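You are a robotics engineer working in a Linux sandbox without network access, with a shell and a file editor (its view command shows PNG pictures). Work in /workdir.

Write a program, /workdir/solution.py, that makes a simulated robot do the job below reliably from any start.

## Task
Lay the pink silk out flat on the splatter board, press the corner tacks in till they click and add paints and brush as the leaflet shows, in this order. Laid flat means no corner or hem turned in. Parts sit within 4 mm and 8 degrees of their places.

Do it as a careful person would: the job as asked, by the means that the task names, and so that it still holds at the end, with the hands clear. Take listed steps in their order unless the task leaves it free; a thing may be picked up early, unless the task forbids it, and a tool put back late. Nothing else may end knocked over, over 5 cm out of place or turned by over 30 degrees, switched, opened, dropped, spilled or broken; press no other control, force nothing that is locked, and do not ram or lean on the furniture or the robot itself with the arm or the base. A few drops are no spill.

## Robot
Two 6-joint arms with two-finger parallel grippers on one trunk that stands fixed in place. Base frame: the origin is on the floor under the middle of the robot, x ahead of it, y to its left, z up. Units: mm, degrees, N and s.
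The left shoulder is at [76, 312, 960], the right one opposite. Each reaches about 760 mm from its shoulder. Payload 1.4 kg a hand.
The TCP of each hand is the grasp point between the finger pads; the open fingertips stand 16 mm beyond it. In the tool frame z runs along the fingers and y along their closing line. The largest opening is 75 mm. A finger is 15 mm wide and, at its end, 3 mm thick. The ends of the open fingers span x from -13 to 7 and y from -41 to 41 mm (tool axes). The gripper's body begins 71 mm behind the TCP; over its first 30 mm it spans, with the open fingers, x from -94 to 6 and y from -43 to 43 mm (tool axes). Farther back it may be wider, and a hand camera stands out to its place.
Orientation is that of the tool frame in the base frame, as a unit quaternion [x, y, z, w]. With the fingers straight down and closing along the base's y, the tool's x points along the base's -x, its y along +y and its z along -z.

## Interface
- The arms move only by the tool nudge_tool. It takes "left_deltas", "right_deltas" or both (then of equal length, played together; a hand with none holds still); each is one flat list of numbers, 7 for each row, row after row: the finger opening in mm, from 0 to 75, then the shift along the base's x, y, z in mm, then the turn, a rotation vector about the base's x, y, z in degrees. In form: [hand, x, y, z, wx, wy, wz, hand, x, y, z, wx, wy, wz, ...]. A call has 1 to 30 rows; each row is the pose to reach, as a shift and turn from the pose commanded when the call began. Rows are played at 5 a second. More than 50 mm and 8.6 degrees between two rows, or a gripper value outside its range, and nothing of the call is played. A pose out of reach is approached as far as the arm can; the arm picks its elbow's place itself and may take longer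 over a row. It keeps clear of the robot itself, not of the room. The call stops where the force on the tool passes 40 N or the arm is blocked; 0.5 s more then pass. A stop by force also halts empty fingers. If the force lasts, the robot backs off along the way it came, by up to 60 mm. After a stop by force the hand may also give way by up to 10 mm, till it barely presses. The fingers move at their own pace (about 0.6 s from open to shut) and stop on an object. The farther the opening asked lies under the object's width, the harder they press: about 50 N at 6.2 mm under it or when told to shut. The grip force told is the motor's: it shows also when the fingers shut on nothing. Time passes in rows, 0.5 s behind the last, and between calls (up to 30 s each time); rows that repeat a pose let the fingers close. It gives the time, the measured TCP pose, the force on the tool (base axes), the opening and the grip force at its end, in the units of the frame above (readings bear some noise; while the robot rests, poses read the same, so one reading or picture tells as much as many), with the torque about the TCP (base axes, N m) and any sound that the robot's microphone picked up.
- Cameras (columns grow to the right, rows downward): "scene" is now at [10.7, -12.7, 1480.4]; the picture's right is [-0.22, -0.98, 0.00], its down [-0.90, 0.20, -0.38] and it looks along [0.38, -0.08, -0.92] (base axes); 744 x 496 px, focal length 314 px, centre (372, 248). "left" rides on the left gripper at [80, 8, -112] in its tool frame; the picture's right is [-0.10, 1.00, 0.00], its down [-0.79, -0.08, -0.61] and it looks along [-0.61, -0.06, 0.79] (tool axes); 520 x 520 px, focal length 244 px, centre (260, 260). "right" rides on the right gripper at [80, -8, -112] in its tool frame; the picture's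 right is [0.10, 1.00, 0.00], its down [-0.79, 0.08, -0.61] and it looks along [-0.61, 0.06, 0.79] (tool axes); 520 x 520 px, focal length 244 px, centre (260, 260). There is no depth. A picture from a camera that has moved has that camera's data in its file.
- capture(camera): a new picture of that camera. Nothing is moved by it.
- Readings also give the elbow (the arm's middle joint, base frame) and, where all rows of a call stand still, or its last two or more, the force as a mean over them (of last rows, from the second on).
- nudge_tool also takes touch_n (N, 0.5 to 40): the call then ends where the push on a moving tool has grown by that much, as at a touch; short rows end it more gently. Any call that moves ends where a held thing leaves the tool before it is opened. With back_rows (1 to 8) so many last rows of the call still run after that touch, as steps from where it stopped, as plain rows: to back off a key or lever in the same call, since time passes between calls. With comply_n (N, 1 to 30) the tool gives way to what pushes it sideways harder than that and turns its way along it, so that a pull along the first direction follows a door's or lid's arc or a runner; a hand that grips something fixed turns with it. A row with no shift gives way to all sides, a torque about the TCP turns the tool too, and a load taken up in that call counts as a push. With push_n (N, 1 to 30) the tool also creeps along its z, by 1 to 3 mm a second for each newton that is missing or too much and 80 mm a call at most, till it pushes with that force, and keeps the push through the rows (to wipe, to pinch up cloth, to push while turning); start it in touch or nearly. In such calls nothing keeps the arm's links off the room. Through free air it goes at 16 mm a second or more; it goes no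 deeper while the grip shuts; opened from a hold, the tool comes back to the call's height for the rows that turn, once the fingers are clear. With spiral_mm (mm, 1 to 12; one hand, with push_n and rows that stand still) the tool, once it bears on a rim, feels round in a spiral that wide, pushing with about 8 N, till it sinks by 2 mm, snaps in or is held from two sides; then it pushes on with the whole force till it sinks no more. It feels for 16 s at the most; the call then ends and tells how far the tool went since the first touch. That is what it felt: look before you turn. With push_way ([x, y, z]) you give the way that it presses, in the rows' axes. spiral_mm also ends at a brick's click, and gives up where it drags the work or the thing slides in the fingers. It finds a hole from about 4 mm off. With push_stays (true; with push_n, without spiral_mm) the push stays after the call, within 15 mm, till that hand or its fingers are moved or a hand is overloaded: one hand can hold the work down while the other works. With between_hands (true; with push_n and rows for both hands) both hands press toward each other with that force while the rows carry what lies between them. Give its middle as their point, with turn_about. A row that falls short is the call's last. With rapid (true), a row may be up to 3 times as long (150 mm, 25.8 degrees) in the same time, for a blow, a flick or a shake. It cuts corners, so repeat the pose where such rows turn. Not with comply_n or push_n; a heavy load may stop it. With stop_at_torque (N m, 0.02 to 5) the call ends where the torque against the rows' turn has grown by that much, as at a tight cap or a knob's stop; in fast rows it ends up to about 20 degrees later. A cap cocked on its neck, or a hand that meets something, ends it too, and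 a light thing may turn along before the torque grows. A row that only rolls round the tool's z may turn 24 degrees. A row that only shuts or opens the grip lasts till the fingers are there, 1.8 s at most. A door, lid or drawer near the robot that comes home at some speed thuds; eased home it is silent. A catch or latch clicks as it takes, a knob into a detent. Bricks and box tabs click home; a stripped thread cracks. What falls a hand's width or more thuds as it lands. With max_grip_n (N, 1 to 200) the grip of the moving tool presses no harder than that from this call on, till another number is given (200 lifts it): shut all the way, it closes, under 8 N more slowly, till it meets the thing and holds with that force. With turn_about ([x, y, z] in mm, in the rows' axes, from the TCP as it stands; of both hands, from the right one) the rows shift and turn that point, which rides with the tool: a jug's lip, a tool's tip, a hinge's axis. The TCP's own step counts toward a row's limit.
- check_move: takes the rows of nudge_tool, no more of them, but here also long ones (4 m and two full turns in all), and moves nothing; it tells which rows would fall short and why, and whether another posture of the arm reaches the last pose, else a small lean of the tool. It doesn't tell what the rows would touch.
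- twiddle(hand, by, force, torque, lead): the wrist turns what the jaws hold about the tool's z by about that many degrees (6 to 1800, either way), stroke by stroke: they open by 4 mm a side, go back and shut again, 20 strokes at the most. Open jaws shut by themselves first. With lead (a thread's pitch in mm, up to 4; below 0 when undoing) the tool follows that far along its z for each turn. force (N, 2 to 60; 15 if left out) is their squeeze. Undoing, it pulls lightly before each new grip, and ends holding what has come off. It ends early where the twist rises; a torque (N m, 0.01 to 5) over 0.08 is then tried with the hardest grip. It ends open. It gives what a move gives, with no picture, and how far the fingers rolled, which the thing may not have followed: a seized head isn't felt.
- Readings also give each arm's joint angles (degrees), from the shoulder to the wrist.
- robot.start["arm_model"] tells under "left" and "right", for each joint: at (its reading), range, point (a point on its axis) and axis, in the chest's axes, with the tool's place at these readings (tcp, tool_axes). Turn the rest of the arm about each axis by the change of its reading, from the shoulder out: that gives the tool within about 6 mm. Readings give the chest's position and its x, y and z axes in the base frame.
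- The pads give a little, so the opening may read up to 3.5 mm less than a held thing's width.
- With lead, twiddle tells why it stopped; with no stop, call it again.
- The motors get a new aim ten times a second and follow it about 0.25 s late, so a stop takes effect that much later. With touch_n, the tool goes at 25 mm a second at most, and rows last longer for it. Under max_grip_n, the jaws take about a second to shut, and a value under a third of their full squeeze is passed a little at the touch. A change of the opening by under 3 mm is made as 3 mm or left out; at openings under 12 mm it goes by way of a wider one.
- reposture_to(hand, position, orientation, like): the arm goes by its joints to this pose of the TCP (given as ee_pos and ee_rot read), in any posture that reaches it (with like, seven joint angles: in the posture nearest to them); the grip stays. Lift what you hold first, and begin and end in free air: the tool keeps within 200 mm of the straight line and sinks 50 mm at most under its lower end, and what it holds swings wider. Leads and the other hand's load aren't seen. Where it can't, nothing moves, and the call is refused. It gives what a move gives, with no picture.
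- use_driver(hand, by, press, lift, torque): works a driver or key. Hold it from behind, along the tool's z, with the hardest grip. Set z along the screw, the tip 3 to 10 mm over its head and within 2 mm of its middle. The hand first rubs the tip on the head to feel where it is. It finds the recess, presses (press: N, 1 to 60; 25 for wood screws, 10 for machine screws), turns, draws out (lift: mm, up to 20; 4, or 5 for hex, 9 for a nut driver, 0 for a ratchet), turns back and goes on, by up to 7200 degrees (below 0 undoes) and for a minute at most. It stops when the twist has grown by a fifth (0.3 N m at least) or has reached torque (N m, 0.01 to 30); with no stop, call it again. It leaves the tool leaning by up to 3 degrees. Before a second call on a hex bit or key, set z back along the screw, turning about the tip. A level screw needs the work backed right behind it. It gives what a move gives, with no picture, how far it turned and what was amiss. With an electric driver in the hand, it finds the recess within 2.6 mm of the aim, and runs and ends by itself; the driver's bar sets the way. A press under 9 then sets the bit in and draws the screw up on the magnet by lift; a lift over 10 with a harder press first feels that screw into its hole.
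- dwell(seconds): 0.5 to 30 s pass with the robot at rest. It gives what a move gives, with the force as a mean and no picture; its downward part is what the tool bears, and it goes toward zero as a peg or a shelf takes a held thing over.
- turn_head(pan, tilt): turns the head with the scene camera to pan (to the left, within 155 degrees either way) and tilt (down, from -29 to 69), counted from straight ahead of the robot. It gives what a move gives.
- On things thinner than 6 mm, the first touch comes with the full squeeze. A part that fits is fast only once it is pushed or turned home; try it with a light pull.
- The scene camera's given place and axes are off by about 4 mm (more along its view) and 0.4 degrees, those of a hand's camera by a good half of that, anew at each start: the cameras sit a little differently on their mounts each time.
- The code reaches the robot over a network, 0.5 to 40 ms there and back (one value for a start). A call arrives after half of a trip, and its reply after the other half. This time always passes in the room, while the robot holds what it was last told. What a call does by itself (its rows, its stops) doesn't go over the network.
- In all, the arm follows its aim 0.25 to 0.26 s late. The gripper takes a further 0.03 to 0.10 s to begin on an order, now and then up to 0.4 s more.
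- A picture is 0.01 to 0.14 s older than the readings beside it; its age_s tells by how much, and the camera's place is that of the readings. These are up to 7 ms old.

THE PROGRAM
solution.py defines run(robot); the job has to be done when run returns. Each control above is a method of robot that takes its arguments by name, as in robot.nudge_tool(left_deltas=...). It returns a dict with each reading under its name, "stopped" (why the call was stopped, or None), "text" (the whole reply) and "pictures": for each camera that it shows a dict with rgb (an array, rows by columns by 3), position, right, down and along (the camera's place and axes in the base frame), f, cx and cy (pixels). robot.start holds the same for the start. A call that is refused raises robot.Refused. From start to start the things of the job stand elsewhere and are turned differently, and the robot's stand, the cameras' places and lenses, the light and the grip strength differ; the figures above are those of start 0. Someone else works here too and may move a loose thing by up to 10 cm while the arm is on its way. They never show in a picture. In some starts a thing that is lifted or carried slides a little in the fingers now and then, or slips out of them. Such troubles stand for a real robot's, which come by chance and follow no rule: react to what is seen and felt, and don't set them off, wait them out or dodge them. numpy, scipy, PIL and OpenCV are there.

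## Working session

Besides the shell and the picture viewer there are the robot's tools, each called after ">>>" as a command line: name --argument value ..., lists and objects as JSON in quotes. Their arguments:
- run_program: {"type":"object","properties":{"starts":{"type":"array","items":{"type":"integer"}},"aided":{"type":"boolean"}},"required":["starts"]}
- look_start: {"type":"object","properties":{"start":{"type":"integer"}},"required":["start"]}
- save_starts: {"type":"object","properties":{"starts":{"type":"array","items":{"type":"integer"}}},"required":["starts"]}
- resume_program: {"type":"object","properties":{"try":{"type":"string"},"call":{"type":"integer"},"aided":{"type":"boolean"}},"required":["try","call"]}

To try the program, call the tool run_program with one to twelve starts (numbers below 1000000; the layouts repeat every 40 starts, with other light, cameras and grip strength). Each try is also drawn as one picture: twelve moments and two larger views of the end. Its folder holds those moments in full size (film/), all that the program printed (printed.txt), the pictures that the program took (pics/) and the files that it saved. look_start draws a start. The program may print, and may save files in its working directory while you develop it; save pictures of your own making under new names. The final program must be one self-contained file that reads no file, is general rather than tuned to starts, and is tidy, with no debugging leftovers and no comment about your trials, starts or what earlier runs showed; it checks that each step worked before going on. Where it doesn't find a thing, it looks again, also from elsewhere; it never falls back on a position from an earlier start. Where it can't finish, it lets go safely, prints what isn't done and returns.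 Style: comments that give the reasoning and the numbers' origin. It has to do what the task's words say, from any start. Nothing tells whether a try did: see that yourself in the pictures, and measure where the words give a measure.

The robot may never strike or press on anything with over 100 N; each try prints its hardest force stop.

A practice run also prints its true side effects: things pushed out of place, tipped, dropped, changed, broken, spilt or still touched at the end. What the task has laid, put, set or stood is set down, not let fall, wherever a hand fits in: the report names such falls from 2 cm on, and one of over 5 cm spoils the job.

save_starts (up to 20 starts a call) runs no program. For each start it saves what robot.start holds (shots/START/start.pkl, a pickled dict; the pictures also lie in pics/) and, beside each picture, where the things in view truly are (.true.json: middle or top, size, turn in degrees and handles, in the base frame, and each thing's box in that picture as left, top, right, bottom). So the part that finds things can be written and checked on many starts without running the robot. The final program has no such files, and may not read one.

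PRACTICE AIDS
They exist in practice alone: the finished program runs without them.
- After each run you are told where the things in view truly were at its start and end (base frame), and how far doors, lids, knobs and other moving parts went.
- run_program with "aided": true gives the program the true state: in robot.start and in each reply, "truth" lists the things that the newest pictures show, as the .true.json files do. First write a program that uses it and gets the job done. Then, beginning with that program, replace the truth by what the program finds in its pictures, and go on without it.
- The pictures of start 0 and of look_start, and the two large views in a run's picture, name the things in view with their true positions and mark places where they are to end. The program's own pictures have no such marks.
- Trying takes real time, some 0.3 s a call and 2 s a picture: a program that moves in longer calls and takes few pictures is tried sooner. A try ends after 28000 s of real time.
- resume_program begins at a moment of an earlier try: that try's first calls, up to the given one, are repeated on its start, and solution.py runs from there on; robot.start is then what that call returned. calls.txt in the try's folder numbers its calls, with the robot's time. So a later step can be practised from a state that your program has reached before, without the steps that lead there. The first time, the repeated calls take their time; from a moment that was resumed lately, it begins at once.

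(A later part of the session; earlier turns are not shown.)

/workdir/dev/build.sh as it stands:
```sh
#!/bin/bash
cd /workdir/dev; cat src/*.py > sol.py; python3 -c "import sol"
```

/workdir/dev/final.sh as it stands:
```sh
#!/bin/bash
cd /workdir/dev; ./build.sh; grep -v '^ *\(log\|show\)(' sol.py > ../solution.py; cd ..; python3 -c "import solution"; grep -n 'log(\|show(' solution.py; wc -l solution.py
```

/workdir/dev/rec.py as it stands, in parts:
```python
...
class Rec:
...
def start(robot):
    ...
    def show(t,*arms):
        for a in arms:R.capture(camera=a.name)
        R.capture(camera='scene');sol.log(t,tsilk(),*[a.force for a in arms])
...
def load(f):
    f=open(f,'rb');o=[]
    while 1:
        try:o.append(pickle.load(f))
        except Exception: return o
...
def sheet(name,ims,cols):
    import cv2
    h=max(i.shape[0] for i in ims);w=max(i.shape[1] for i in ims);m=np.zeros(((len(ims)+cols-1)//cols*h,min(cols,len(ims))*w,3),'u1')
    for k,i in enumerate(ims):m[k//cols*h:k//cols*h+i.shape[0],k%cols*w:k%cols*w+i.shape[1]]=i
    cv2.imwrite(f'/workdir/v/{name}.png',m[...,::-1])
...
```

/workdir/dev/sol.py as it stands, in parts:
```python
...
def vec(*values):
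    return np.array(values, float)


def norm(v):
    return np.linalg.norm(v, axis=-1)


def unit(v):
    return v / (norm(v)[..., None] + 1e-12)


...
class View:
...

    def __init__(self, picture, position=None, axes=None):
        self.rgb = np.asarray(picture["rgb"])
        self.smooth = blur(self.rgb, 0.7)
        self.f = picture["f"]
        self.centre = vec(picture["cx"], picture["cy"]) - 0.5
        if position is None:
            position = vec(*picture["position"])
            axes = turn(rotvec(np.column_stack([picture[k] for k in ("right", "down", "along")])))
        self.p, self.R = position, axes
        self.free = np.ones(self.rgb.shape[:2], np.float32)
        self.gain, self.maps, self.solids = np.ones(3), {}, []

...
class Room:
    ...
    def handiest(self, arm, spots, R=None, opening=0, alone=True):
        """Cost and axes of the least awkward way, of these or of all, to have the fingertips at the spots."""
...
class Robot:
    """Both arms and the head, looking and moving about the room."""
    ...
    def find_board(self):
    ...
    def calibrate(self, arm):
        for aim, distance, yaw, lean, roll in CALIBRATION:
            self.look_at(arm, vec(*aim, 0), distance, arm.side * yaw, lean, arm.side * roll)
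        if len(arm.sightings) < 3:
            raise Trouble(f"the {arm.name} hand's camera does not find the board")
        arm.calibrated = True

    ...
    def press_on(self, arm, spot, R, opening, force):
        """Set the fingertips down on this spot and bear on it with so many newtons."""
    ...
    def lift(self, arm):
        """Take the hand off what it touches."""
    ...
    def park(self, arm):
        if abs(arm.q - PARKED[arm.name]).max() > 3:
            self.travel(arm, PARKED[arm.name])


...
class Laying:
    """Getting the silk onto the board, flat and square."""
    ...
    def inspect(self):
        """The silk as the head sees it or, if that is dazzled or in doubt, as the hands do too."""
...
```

View /workdir/v/a.png

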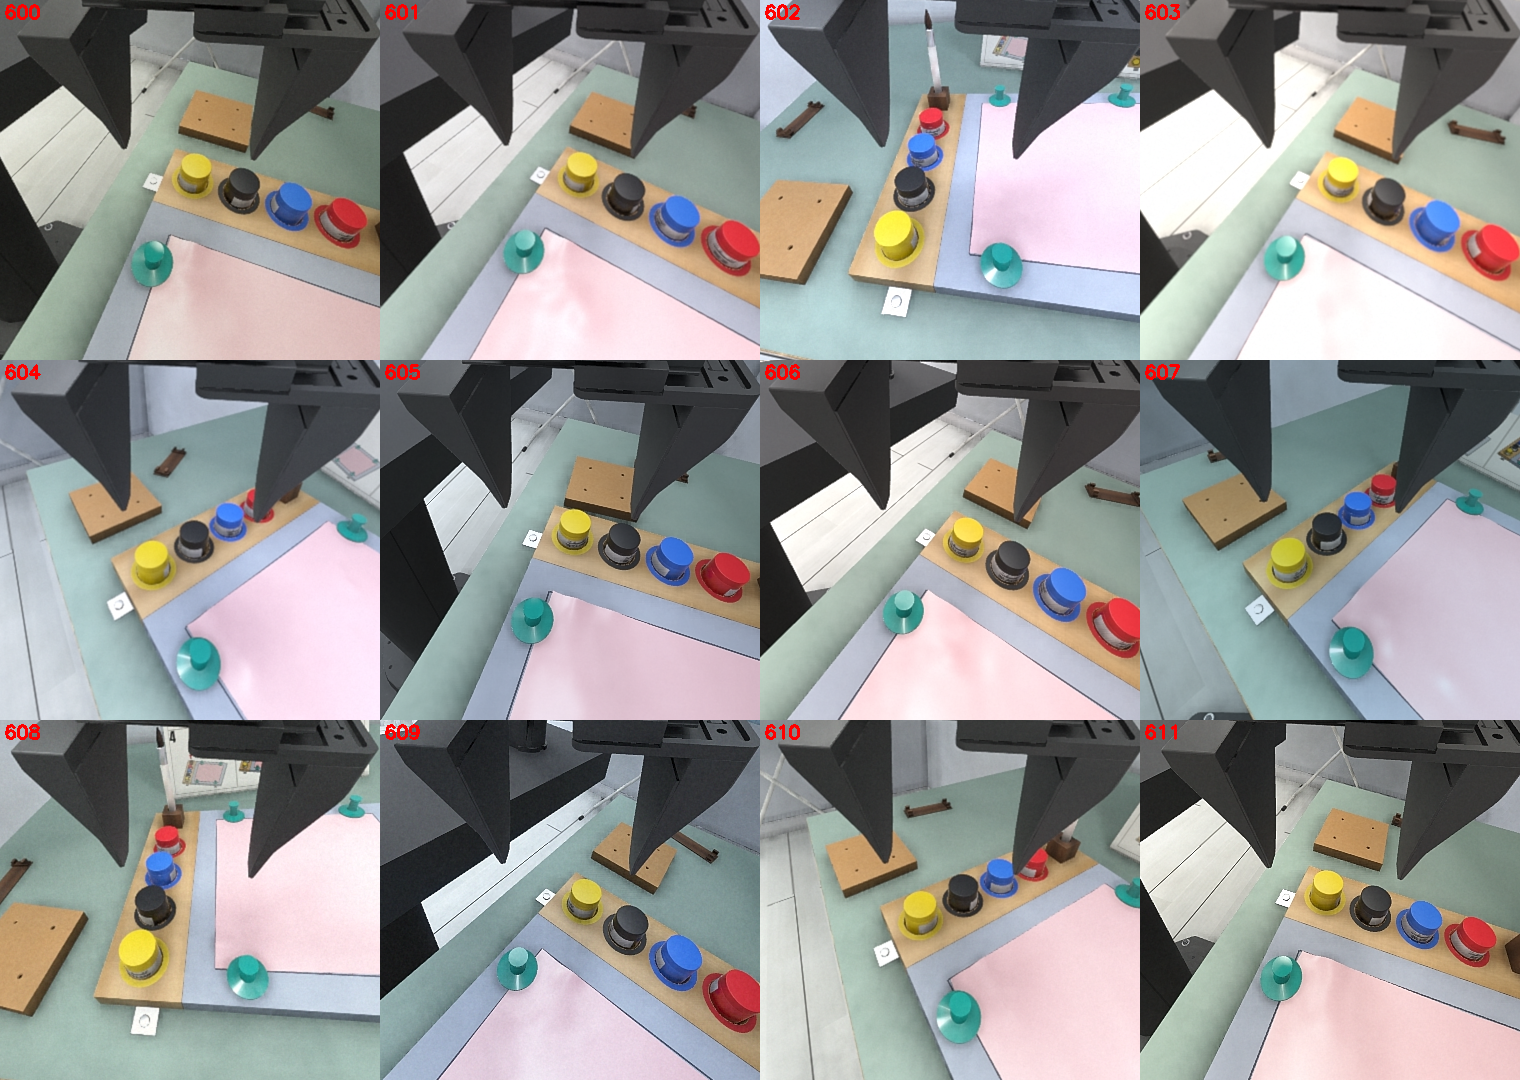

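```bash
cd /workdir/dev; python3 - <<'EOF'
import glob,json,cv2,numpy as np,rec,sol
from sol import *
d='/workdir/runs/051_start610/pics/'
P=sorted(glob.glob(d+'*.png'),key=lambda f:int(f.split('/')[-1].split('_')[0]))
c=vec(327,82,764);ims=[]
for f in P:
    if 'scene' in f:continue
    j=json.load(open(f[:-4]+'.json'))
    try:p=np.array(j['position']);R=np.column_stack([j['right'],j['down'],j['along']])
    except KeyError:print(j.keys());break
    x=(c-p)@R
    if x[2]<50 or norm(x)>330:continue
    u=vec(260,260)+j['f']*x[:2]/x[2]
    if not(60<u[0]<460 and 60<u[1]<255):continue
    im=cv2.imread(f)[...,::-1];u=u.astype(int);im=cv2.resize(im[u[1]-60:u[1]+60,u[0]-60:u[0]+60][::-1,::-1],None,fx=2,fy=2,interpolation=cv2.INTER_CUBIC)
    cv2.putText(im,f.split('/')[-1][:5],(4,18),0,.6,(255,0,0),2);ims.append(im)
print(len(ims));ims=[ims[int(i)] for i in np.linspace(6,len(ims)-1,24)];rec.sheet('c',ims,6)
EOF
cat src/60_silk.py
```

```text
39
# ---------------------------------------------------------- laying the silk

# Pictures brighter than this burn out both silk and board.
GLARE = 1.08
# Fingers that start less than 40 mm apart raise no fold. They pinch just inside a corner and close across
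# one hem: a slanting pinch would draw the corner into a cone and roll a hem under.
PINCH, FROM_HEM, FROM_SIDE = 42.0, 29.0, 16.0
# Pressed on with so many newtons, the silk goes with the fingers and slips on the board.
DRAG = 6.0
# The pinched corner's way to the near left of the square: x, y, height and the hand's yaw. The silk swings
# in behind that corner; this bow leaves it about square to the board.
DRAWING = ((50, -110, 45, 45), (35, 20, 45, 60), (-52, 88, 35, 78), (-52, 86, 6, 78))
# While it is smoothed, the silk stays off the wells and the leaflet and does not hang far over the board's edges.
SILK_BOUNDS = vec(-172, -190, 0), vec(168, 172, 0)


class Laying:
    """Getting the silk onto the board, flat and square."""

    def __init__(self, robot):
        self.robot, self.room = robot, robot.room
        self.nudged = None              # the corner that was just moved a little
        self.losses = np.zeros((4, 2))  # what such a move at each corner is known to miss
        self.doubtful = False           # whether the head's picture alone may mislead

    def inspect(self):
        """The silk as the head sees it or, if that is dazzled or in doubt, as the hands do too."""
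        robot = self.robot
        for arm in robot.arms:
            robot.park(arm)
        views = [robot.overview()]
        if self.doubtful or views[0].gain.max() > GLARE:
            for arm in robot.arms:
                for aim, twist in (((0, 30, 0), 0), ((0, -60, 0), 40), ((-40, -150, 0), -30), ((-40, -330, 0), 0)):
                    views += robot.look_at(arm, vec(*aim), 340, twist, 10, twist)
                robot.park(arm)
        silk = Silk(views)
        log("silk", silk)
        return silk

    def carry(self, arm, spot, yaw, step=20.0):
        """Take the pinched fold to this spot, leaning out no more than the reach demands."""
        outward = np.cross(heading(bearing(spot - arm.base)), UP)
        for lean in range(8, 70, 4):
            R = turn(lean * outward) @ tool(yaw)
            room = joint_room(arm.line(spot - R @ TIP, R))
            if room[-1] > 12 and room.min() > 3:
                break
        arm.move(spot - R @ TIP, R, step)
        # A single fold reads 1.5 mm or more.
        if arm.width < 0.7:
            raise Trouble("the silk is not in the fingers")
        return R

    def draw(self, silk):
        """Pinch a corner and draw the silk across the board by it. It mostly unfolds as it trails."""
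        arm, choices = self.robot.right, []
        for corner in silk.corners() + [Corner(silk.centre, heading(-120), 20)]:
            spot = corner.place + FROM_SIDE * corner.hem + FROM_HEM * np.cross(UP, corner.hem)
            spot[2] = ground(spot)
            turns = grid(bearing(corner.hem) + vec(180, 0), (0, 15, 30))
            cost, R = self.room.handiest(arm, [spot], tool(*turns.T), PINCH)
            # The corner that is already at the near left need not be drawn over the rest.
            choices.append((cost / 3 + corner.flaw + angle_between(spot - silk.centre, QUARTERS[1]) / 30, spot, R))
        cost, spot, R = min(choices, key=lambda choice: choice[0])
        if cost == np.inf:
            raise Trouble("the silk is out of reach")
        self.robot.press_on(arm, spot, R, PINCH, DRAG)
        arm.grip(0)
        log("pinch", spot, bearing(-R[:, 0]), arm.width)
        arm.push = 0 * UP
        arm.move(spot - R @ TIP + 6 * UP, R, step=3)
        arm.touching = False
        if spot[1] < -120:
            way = [(*spot[:2], 45, 55)]
        else:
            # From the board it is lifted till it hangs free and let down at the right, to get the same run.
            way = [(*spot[:2], 300, 45), (0, -260, 300, 45), (30, -220, 170, 45)]
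        for *spot, yaw in way + list(DRAWING):
            R = self.carry(arm, vec(*spot), yaw, step=min(20, spot[2]))
        arm.touching, arm.push = True, -DRAG * UP
        arm.move(vec(*spot[:2], 1) - R @ TIP, R, step=3)
        # The hand leans, so it opens with only its near finger on the silk, which then draws the pinched fold out.
        arm.opening, finger = PINCH, TIP - (0, np.sign(R[2, 1]) * PINCH / 2, 0)
        arm.move(vec(-62, 90, 1) - R @ finger, R, step=3)
        arm.move(vec(-95, 110, 1) - R @ finger, R, step=5)
        self.robot.lift(arm)

    def slide(self, spot, shift):
        """Put shut fingers on the silk at this spot and draw it along, without leaving the board."""
        spot, end = np.clip([spot, spot + shift], 12 - BOARD_HALF, BOARD_HALF - 12) * (1, 1, 0)
        self.nudged = None
        choices = [(*self.room.handiest(arm, [spot, end]), arm) for arm in self.robot.arms]
        cost, R, arm = min(choices, key=lambda choice: choice[0])
        if cost == np.inf:
            raise Trouble("no hand reaches that part of the silk")
        self.robot.press_on(arm, spot, R, 0, DRAG)
        # The first millimetre or so is lost in the gears' play and the cloth's stretch.
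        goal = aim = vec(*(arm.pose()[0] + end - spot + 1.3 * unit(shift))[:2], 1 - (R @ TIP)[2])
        # Friction holds the soft arm back; what is still missing is added to the aim.
        for _ in range(5):
            arm.move(aim, R, step=5)
            missing = (goal - arm.pose()[0]) * (1, 1, 0)
            if missing @ unit(shift) < 0.7:
                break
            aim = aim + 0.8 * missing
        log("slid", arm.name, spot[:2], shift[:2])
        self.robot.lift(arm)

    def smooth(self, silk):
        """Draw the silk along its shorter diagonal: folds straighten, and a flap under the trailing end unrolls."""
        ends = silk.lacks > silk.lacks.max() - 1e-6
        a, b = silk.tips[~ends]
        middle, reach = (a + b) / 2, min(14 + silk.lacks.max() / 2, 45)
        low, high = (bound - extreme(silk.outline, 0) for bound, extreme in zip(SILK_BOUNDS, (np.min, np.max)))
        shifts = np.clip(QUARTERS[ends] * reach - middle, low, high)
        k = (shifts * QUARTERS[ends]).sum(1).argmax()
        # Drawn from the line between its two good tips, it does not swing round. 30 mm in, the fingers
        # also have any flap at this end under them, and don't roll that further.
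        way = unit(np.cross(a - b, UP))
        way *= np.sign(way @ QUARTERS[ends][k])
        self.slide(silk.outline[angle_between(silk.outline - middle, way).argmin()] - 30 * way, shifts[k])

    def straighten(self, silk):
        """Draw the corner that falls shortest out to its place. Pushing might raise a fold."""
        short = silk.shortfalls
        # Landing and lifting, the soft arm drags the silk by a few mm, and at one corner always the same way.
        if self.nudged is not None:
            self.losses[self.nudged] = np.clip(self.losses[self.nudged] + 0.7 * short[self.nudged], -5, 5)
        k = norm(np.maximum(short, 0)).argmax()
        shift = QUARTERS[k] * vec(*short[k] + self.losses[k], 0)
        self.slide(silk.tips[k] + 30 * unit(silk.centre - silk.tips[k]), shift)
        self.nudged = k if norm(short[k]) < 8 else None

    def lay(self):
        """Work on the silk until it is seen to fill the square."""
        least, idle = np.inf, 0
        for count in range(60):
            silk = self.inspect()
            # Within 1.5 mm is the aim; the longer that takes, the more of the 4 mm allowed will do.
            flat, placed = silk.lacks.max() < 8, abs(silk.shortfalls).max() < min(1.5 + count / 20, 2.7)
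            if placed and silk.miss < 7:
                return
            # A bulge between well placed corners may be the lamp's glare on the board. 20 moves mostly do the job.
            if (placed or count > 20) and not self.doubtful:
                self.doubtful = True
                continue
            try:
                # Once a tack is in, the silk can only be slid about under it.
                if (idle > 4 or abs(silk.centre[:2]).max() > 90) and not self.room.placed:
                    least, idle = np.inf, 0
                    self.draw(silk)
                elif flat and not placed:
                    self.straighten(silk)
                else:
                    idle = 0 if silk.lacks.max() < least - 3 else idle + 1
                    least = min(least, silk.lacks.max())
                    self.smooth(silk)
            except Trouble as trouble:
                log("trouble", trouble)
                self.robot.withdraw()
        raise Trouble("the silk does not lie flat in the square")

    def keep(self):
        """Lay the silk anew if the head and the hands agree that it has been moved by nearly the 4 mm allowed."""
        for _ in range(2):
            silk = self.inspect()
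            if abs(silk.shortfalls).max() < 3.7 and silk.miss < 10:
                return
            self.doubtful = True
        self.lay()
```

View /workdir/v/c.png

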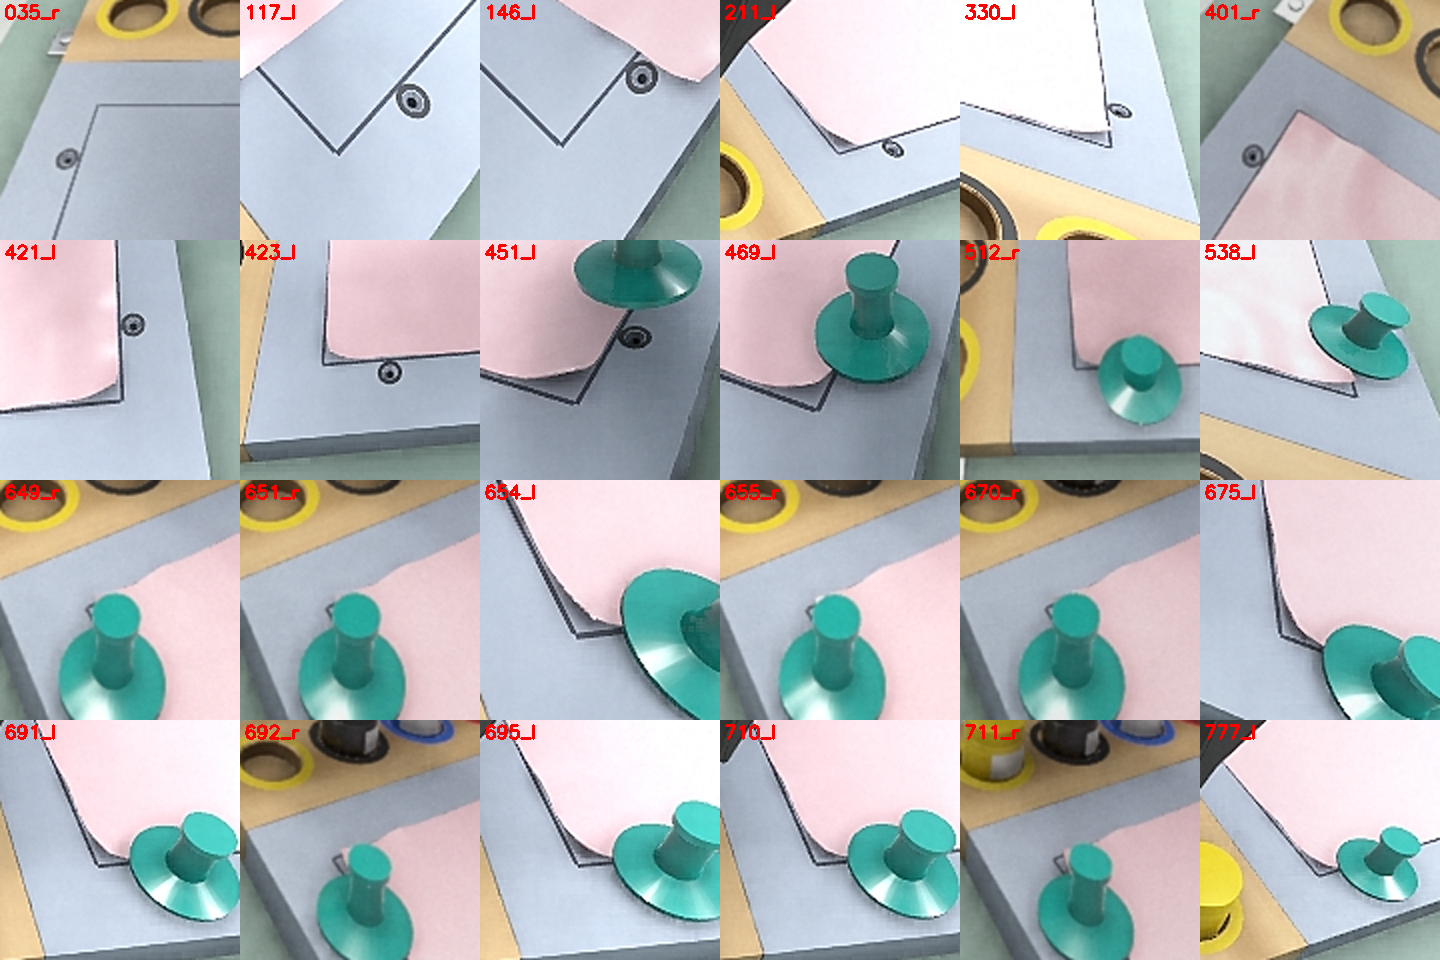

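```bash
cd /workdir; python3 - <<'EOF'
import glob,re,collections
Z=[]
for f in sorted(glob.glob('runs/0[3-5]*/out.txt')):
    L=[l for l in open(f) if ' silk ' in l and 'T[[' in l and 'short' in l]
    if not L:continue
    m=re.search(r'T(\[\[.*\]\]) ([\d.]+) top(\d+)',L[-1])
    if not m: continue
    c=[list(map(int,x.split())) for x in re.findall(r'\[([-\d ]+)\]',m.group(1))]
    Z.append((max(x[2] for x in c),int(m.group(3)),f.split('/')[1],c))
print(len(Z),collections.Counter(z[0] for z in Z),collections.Counter(z[1] for z in Z))
for z in sorted(Z)[-6:]:print(z)
EOF
cat dev/src/35_silk_sight.py; ls runs/051_start610/pics | grep png | head -90 | tr '\n' ' '
```

```text
73 Counter({1: 43, 2: 13, 0: 10, 3: 6, 7: 1}) Counter({4: 28, 3: 21, 5: 19, 6: 2, 2: 2, 7: 1})
(3, 4, '031_start62', [[125, 126, 0], [124, -122, 0], [-124, -122, 0], [-123, 125, 3]])
(3, 4, '044_start422', [[123, 124, 0], [123, -124, 0], [-125, -122, 0], [-122, 125, 3]])
(3, 5, '048_start2', [[124, 124, 0], [124, -123, 0], [-123, -124, 3], [-120, 124, 1]])
(3, 5, '049_start76', [[123, 124, 0], [123, -124, 0], [-124, -124, 0], [-123, 123, 3]])
(3, 5, '050_start26', [[122, 125, 0], [125, -122, 0], [-123, -124, 0], [-124, 124, 3]])
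(7, 7, '044_start515', [[125, 123, 0], [123, -125, 0], [-125, -122, 0], [-123, 124, 7]])
# --------------------------------------------------------- seeing the silk

SILK_SIZE = 248.0
# The ways from the middle to the square's corners; numbers k and 3 - k lie opposite.
QUARTERS = grid((-1, 1), (-1, 1), [0])
SILK_AREA = Chart((-210, 260), (-560, 300), 1.0)


def cross(a, b):
    return a[..., 0] * b[..., 1] - a[..., 1] * b[..., 0]


class Corner:
    """A tip of the silk's outline, and the direction of the hem that follows it anticlockwise.

    The flaw is under 1 where it is sharp and square between straight hems, as only a corner that lies flat is.
    """

    def __init__(self, place, hem, flaw):
        self.place, self.hem, self.flaw = place, hem, flaw


class Silk:
    """The silk's outline on the table and the board, anticlockwise in steps of 1 mm."""

    def __init__(self, views):
        likeness, seen = SILK_AREA.layers(views, "silk", 1)
        # The brighter a picture, the more of it is burnt out, and the less say it has.
        say = seen * np.exp([-10 * max(view.gain.max(), 1) for view in views])[:, None, None]
        pink = (likeness * say).sum(0) > 0.5 * say.sum(0)
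        # The closing bridges the white sheen along folds, the opening drops coloured fringes of other things.
        patches = blobs(shrink(grow(shrink(pink, 3), 7), 4), 3000)
        if not patches:
            raise Trouble("the silk is not to be seen")
        # Where a tack hides a hem, that is taken to run straight on.
        hull = cv2.fillConvexPoly(np.zeros(pink.shape, np.uint8), cv2.convexHull(np.int32(pixels_of(patches[0]))), 1)
        tacks = grow(shrink(np.prod(SILK_AREA.layers(views, "teal", 1), 0).max(0) > 0.5, 3), 13)
        whole = blobs(patches[0] | tacks & (hull > 0), 3000)[0]
        (contour,), _ = cv2.findContours(np.uint8(whole), cv2.RETR_EXTERNAL, cv2.CHAIN_APPROX_NONE)
        self.mask = cv2.fillPoly(np.zeros(pink.shape, np.uint8), [contour], 1) > 0
        self.centre = SILK_AREA.place(pixels_of(self.mask).mean(0))
        points = SILK_AREA.place(contour[:, 0]) * (1, 1, 0)
        points = np.mean([np.roll(points, k, 0) for k in range(-2, 3)], 0)
        run = np.r_[0, np.cumsum(norm(np.diff(points, axis=0)))]
        self.outline = np.column_stack([np.interp(np.arange(run[-1]), run, column) for column in points.T])
        self.tips = self.outline[(self.outline @ QUARTERS.T).argmax(0)]
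        # What each diagonal lacks is taken up in folds and tucks. Blur rounds 3.5 mm off each tip.
        self.lacks = SILK_SIZE * np.sqrt(2) - 7 - norm(self.tips - self.tips[::-1])

    def corners(self):
        """The tips of the outline, the flattest first. A pinch needs 50 mm of each hem."""
        index, legs = np.arange(len(self.outline)), []
        for way in (1, -1):
            points = self.outline[(index[:, None] + way * np.arange(8, 50)) % len(index)]
            middle = points.mean(1)
            direction = unit(points[:, 21:].mean(1) - middle)
            legs.append((middle, direction, abs(cross(points - middle[:, None], direction[:, None])).max(1)))
        (a, ahead, bent_a), (b, behind, bent_b) = legs
        tips = a + ahead * (cross(b - a, behind) / (cross(ahead, behind) + 1e-9))[:, None]
        angle = atan2(cross(ahead, behind), (ahead * behind).sum(1)) % 360
        flaw = ((angle - 90) / 15) ** 2 + (np.maximum(bent_a, bent_b) / 4) ** 2 + (norm(tips - self.outline) / 9) ** 2
        tips[:, 2], corners = ground(tips), []
        while flaw.min() < 12:
            k = flaw.argmin()
            corners.append(Corner(tips[k], unit(ahead[k] + np.cross(behind[k], UP)), flaw[k]))
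            flaw[(k + np.arange(-40, 41)) % len(index)] = np.inf
        return corners

    @property
    def shortfalls(self):
        """For each corner of the square, how far the two hems beside it lie inside their places."""
        short = SILK_SIZE / 2 - 2 - (self.tips * QUARTERS)[:, :2]
        if abs(short).max() < 12:
            # That near, a stretch of each hem tells it better than the tip.
            for i, k in np.ndindex(4, 2):
                points = self.outline * QUARTERS[i]
                hem = points[(abs(points[:, 1 - k] - 85) < 20) & (points[:, k] > 0), k]
                short[i, k] = SILK_SIZE / 2 - np.mean(np.percentile(hem, (30, 50, 70)))
        # Blur moves all hems in or out alike, by up to 2 mm.
        return short - np.clip(short.mean(), -2, 2)

    @property
    def miss(self):
        """How far its outline is, at worst, from the edge of the square that it should fill."""
        side = grid([SILK_SIZE / 2], np.linspace(-0.48, 0.48, 24) * SILK_SIZE, [0])
        square = side @ inverse(rot("z", np.arange(0, 360, 90)))
        return norm(square[:, :, None] - self.outline).min(-1).max()


000_left.png 000_right.png 000_scene.png 005_scene.png 006_scene.png 009_left.png 011_left.png 013_left.png 016_left.png 018_left.png 021_left.png 026_right.png 028_right.png 030_right.png 033_right.png 035_right.png 038_right.png 040_scene.png 042_right.png 067_scene.png 070_right.png 083_scene.png 085_right.png 099_scene.png 101_left.png 115_scene.png 117_left.png 130_scene.png 132_right.png 144_scene.png 146_left.png 157_scene.png 159_right.png 177_scene.png 179_left.png 194_scene.png 196_right.png 208_scene.png 209_scene.png 211_left.png 213_left.png 215_left.png 217_left.png 219_left.png 222_scene.png 224_left.png 226_left.png 231_left.png 236_left.png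 249_right.png 250_left.png 251_right.png 254_left.png 255_right.png 276_left.png 277_right.png 280_left.png 283_left.png 286_left.png 291_left.png 302_right.png 303_left.png 304_right.png 307_left.png 308_right.png 325_left.png 326_right.png 330_left.png 332_left.png 335_left.png 337_left.png 346_right.png 347_left.png 348_right.png 351_left.png 352_right.png 370_left.png 371_right.png 374_left.png 376_left.png 380_left.png 385_left.png 399_scene.png 401_right.png 403_right.png 405_right.png 407_right.png 410_left.png 412_left.png 414_left.png 
```

```bash
cd /workdir; cat > dev/stub_pat.py <<'EOF'
import sys,traceback; sys.path.insert(0,'/workdir/dev')
import rec,sol
from sol import *
def run(robot):
    robot=rec.start(robot)
    try:
        rb=sol.Robot(robot);rb.find_board()
        for a in rb.arms: rb.calibrate(a);rb.park(a)
        L=sol.Laying(rb);silk=L.inspect()
        for inward,force in ((12,4),(6,6),(18,8)):
            spot=silk.tips[1]+inward*unit(silk.centre-silk.tips[1]);spot[2]=0
            cost,R,arm=min([(*rb.room.handiest(a,[spot]),a) for a in rb.arms],key=lambda c:c[0])
            rb.press_on(arm,spot,R,0,force);sol.show('pressed',arm);rb.lift(arm);sol.show('lifted',arm)
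            silk=L.inspect()
    except Exception: sol.log(traceback.format_exc()[-700:])
EOF
cp dev/stub_pat.py solution.py; sed -n 200,212p runs/051_start610/calls.txt
```

```text
200 337.7 s nudge_tool
201 338.5 s nudge_tool
202 339.2 s nudge_tool
203 339.3 s capture
204 340.6 s nudge_tool
205 341.3 s nudge_tool
206 342.0 s nudge_tool
207 342.8 s nudge_tool
208 343.5 s nudge_tool
209 344.4 s nudge_tool
210 345.6 s nudge_tool
211 346.7 s nudge_tool
212 346.8 s check_move
```

```bash
cd /workdir; grep -n capture runs/051_start610/calls.txt | sed -n 14,42p | tr '\n' ';'; cat runs/051_start610/pics/208_scene.json | head -c 600; cat runs/051_start610/pics/209_scene.json | head -c 600
```

```text
30:30 55.5 s capture;32:32 60.4 s capture;34:34 65.2 s capture;53:53 94.9 s capture;55:55 100.5 s capture;66:66 118.3 s capture;68:68 123.1 s capture;79:79 141.9 s capture;81:81 147.9 s capture;92:92 166.9 s capture;94:94 171.8 s capture;105:105 187.8 s capture;107:107 192.6 s capture;118:118 209.0 s capture;120:120 214.0 s capture;130:130 229.0 s capture;132:132 233.8 s capture;148:148 254.4 s capture;150:150 259.3 s capture;164:164 276.8 s capture;166:166 281.8 s capture;177:177 295.9 s capture;178:178 296.2 s capture;180:180 299.6 s capture;182:182 302.0 s capture;184:184 304.2 s capture;186:186 306.1 s capture;188:188 308.1 s capture;190:190 317.0 s capture;{"position": [23.5, -0.0, 1490.8], "right": [-0.001, -1.0, 0.0], "down": [-0.8486, 0.0008, -0.529], "along": [0.529, -0.0005, -0.8486], "f": 311.1, "cx": 372.0, "cy": 248.0, "age_s": 0.022}{"position": [23.5, -0.0, 1490.8], "right": [-0.001, -1.0, 0.0], "down": [-0.8486, 0.0008, -0.529], "along": [0.529, -0.0005, -0.8486], "f": 311.1, "cx": 372.0, "cy": 248.0, "age_s": 0.046}
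```

>>> resume_program --try "051_start610" --call 176 --aided true

```text
start 610: the program ran to its end; ended at 404 s after 76 calls; force stops 0; side effects: none; picture: runs/052_start610/film.png
truly, at the start (base frame, mm): pink silk middle [413.0, -341.0, 757.0], its own corners [[439.0, -279.0, 740.0], [452.0, -409.0, 740.0], [343.0, -441.0, 740.0], [347.0, -228.0, 742.0]], 43% lying open; splatter board top [450.0, -40.0, 760.0], turned -90.0 degrees; red paint pot middle [596.0, 338.0, 760.0], turned -150.0 degrees; blue paint pot middle [551.0, 257.0, 760.0], turned 49.0 degrees; black paint pot middle [317.0, 473.0, 760.0], turned 168.0 degrees; yellow paint pot middle [324.0, 218.0, 760.0], turned -1.0 degrees; white splatter brush middle [469.0, 409.0, 754.0], turned -95.0 degrees; silk tack middle [482.0, 214.0, 757.0], turned 107.0 degrees; silk tack middle [340.0, 337.0, 764.0], turned 92.0 degrees; silk tack middle [444.0, 321.0, 759.0], turned 20.0 degrees; tack block middle [313.0, 308.0, 749.0], turned -88.0 degrees; brush rest middle [463.0, 410.0, 747.0], turned -95.0 degrees
truly, at the end (base frame, mm): pink silk middle [450.0, -39.0, 761.0], its own corners [[573.0, 86.0, 760.0], [574.0, -162.0, 760.0], [327.0, -164.0, 760.0], [326.0, 83.0, 766.0]], 100% lying open; splatter board top [450.0, -40.0, 760.0], turned -90.0 degrees; red paint pot middle [596.0, 338.0, 760.0], turned -150.0 degrees; blue paint pot middle [551.0, 257.0, 760.0], turned 49.0 degrees; black paint pot middle [317.0, 473.0, 760.0], turned 168.0 degrees; yellow paint pot middle [324.0, 218.0, 760.0], turned -1.0 degrees; white splatter brush middle [469.0, 409.0, 754.0], turned -95.0 degrees; silk tack middle [482.0, 214.0, 757.0], turned 107.0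 degrees; silk tack middle [340.0, 337.0, 764.0], turned 92.0 degrees; silk tack middle [444.0, 321.0, 759.0], turned 20.0 degrees; silk tack middle [659.0, 398.0, 759.0], turned -101.0 degrees; tack block middle [313.0, 308.0, 749.0], turned -88.0 degrees; brush rest middle [463.0, 410.0, 747.0], turned -95.0 degrees
```

```bash
cd /workdir; dev/final.sh; cut -c1-220 runs/052_start610/out.txt; cd dev; cat > corner.py <<'EOF'
import glob,json,cv2,sys,numpy as np,rec,sol
from sol import *
d=f'/workdir/runs/{sys.argv[1]}/pics/'
P=sorted(glob.glob(d+'*.png'),key=lambda f:int(f.split('/')[-1].split('_')[0]))
c=vec(*map(float,sys.argv[2:5]));ims=[]
for f in P:
    if 'scene' in f:continue
    j=json.load(open(f[:-4]+'.json'))
    p=np.array(j['position']);R=np.column_stack([j['right'],j['down'],j['along']])
    x=(c-p)@R
    if x[2]<50 or norm(x)>330:continue
    u=vec(260,260)+j['f']*x[:2]/x[2]
    if not(70<u[0]<450 and 70<u[1]<300):continue
    im=cv2.imread(f)[...,::-1];u=u.astype(int);im=cv2.resize(im[u[1]-70:u[1]+70,u[0]-70:u[0]+70][::-1,::-1],None,fx=2,fy=2,interpolation=cv2.INTER_CUBIC)
    cv2.putText(im,f.split('/')[-1][:5],(4,18),0,.6,(255,0,0),2);ims.append(im)
print(len(ims));rec.sheet('c',ims[-10:],5)
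EOF
python3 corner.py 052_start610 327 82 764
```

```text
2189 solution.py
[32 351s] silk lack [-1.6  2.8] short [ 0.6 -0.1  0.7 -0.8 -1.2  1.4  0.5 -1.3] miss 2.6 T[[123 126 0] [124 -122 0] [-123 -124 0] [-123 121 8]] 1.0 top8
[40 361s] pressed T[[123 126 0] [124 -122 0] [-123 -124 0] [-123 122 6]] 1.0 top6 [-0.5  0.3  6.3]
[45 364s] lifted T[[123 126 0] [124 -122 0] [-123 -124 0] [-123 121 7]] 1.0 top7 [ 0.2 -0.1 -0.6]
[47 369s] silk lack [-1.5  2.1] short [ 0.6 -0.   0.7 -0.9 -1.1  1.4  0.5 -1.3] miss 2.6 T[[123 126 0] [124 -122 0] [-123 -124 0] [-123 121 7]] 1.0 top7
[55 378s] pressed T[[123 126 0] [124 -122 0] [-123 -124 0] [-125 123 0]] 1.0 top3 [0.2 0.4 7.3]
[60 382s] lifted T[[123 126 0] [124 -122 0] [-123 -124 0] [-124 123 6]] 1.0 top6 [-0.3 -0.2 -0.8]
[62 387s] silk lack [-1.3  0.7] short [ 0.8 -0.   0.8 -1.3 -1.1  1.5  0.6 -1.2] miss 2.6 T[[123 126 0] [124 -122 0] [-123 -124 0] [-124 123 6]] 1.0 top6
[69 396s] pressed T[[123 126 0] [124 -122 0] [-123 -124 0] [-124 123 5]] 1.0 top5 [-1.2 -0.1 10. ]
[74 399s] lifted T[[123 126 0] [124 -122 0] [-123 -124 0] [-124 123 6]] 1.0 top6 [-0.7  0.1 -0.5]
[76 404s] silk lack [-1.5  0.8] short [ 0.7  0.1  0.8 -1.3 -1.1  1.5  0.4 -1.2] miss 2.8 T[[123 126 0] [124 -122 0] [-123 -124 0] [-124 123 6]] 1.0 top6
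14
```

View /workdir/v/c.png

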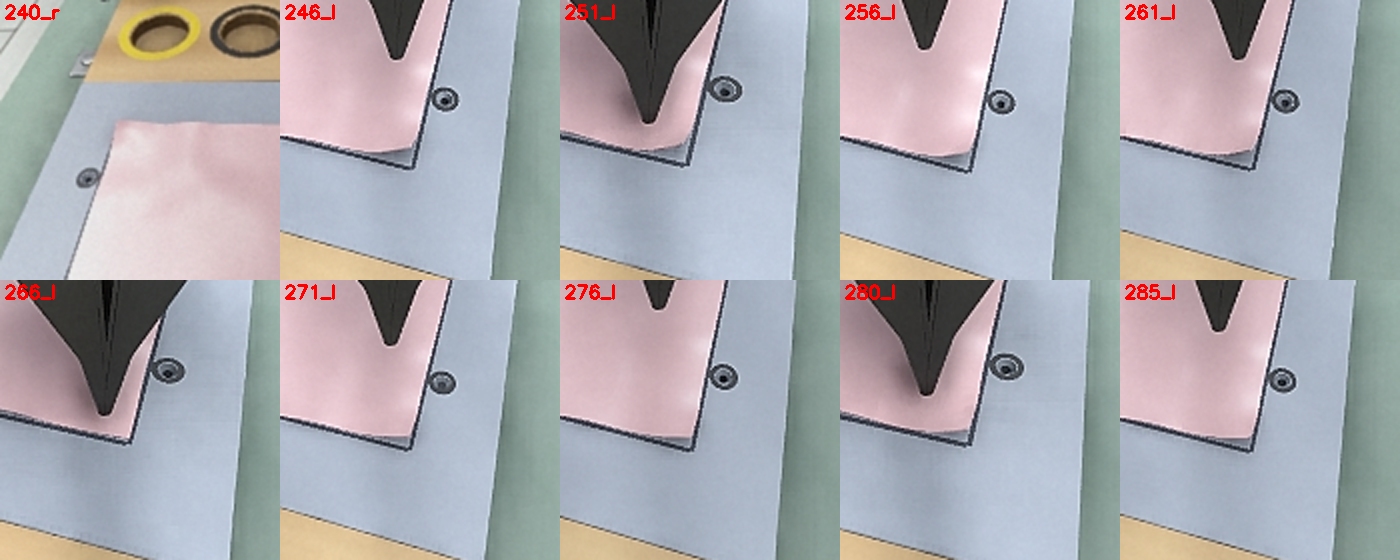

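```bash
cd /workdir; cmp solution.py dev/solution_051.py && echo same; cd dev; python3 - <<'EOF'
import glob,cv2,rec
ims=[]
for d in sorted(glob.glob('/workdir/runs/051*')):
    P=sorted(glob.glob(d+'/pics/*scene.png'),key=lambda f:int(f.split('/')[-1].split('_')[0]))
    im=cv2.imread(P[-1])[...,::-1][110:390,190:530].copy();cv2.putText(im,d[-3:],(4,18),0,.6,(255,0,0),2);ims.append(im)
rec.sheet('b',ims,4)
EOF
```

```text
same
```

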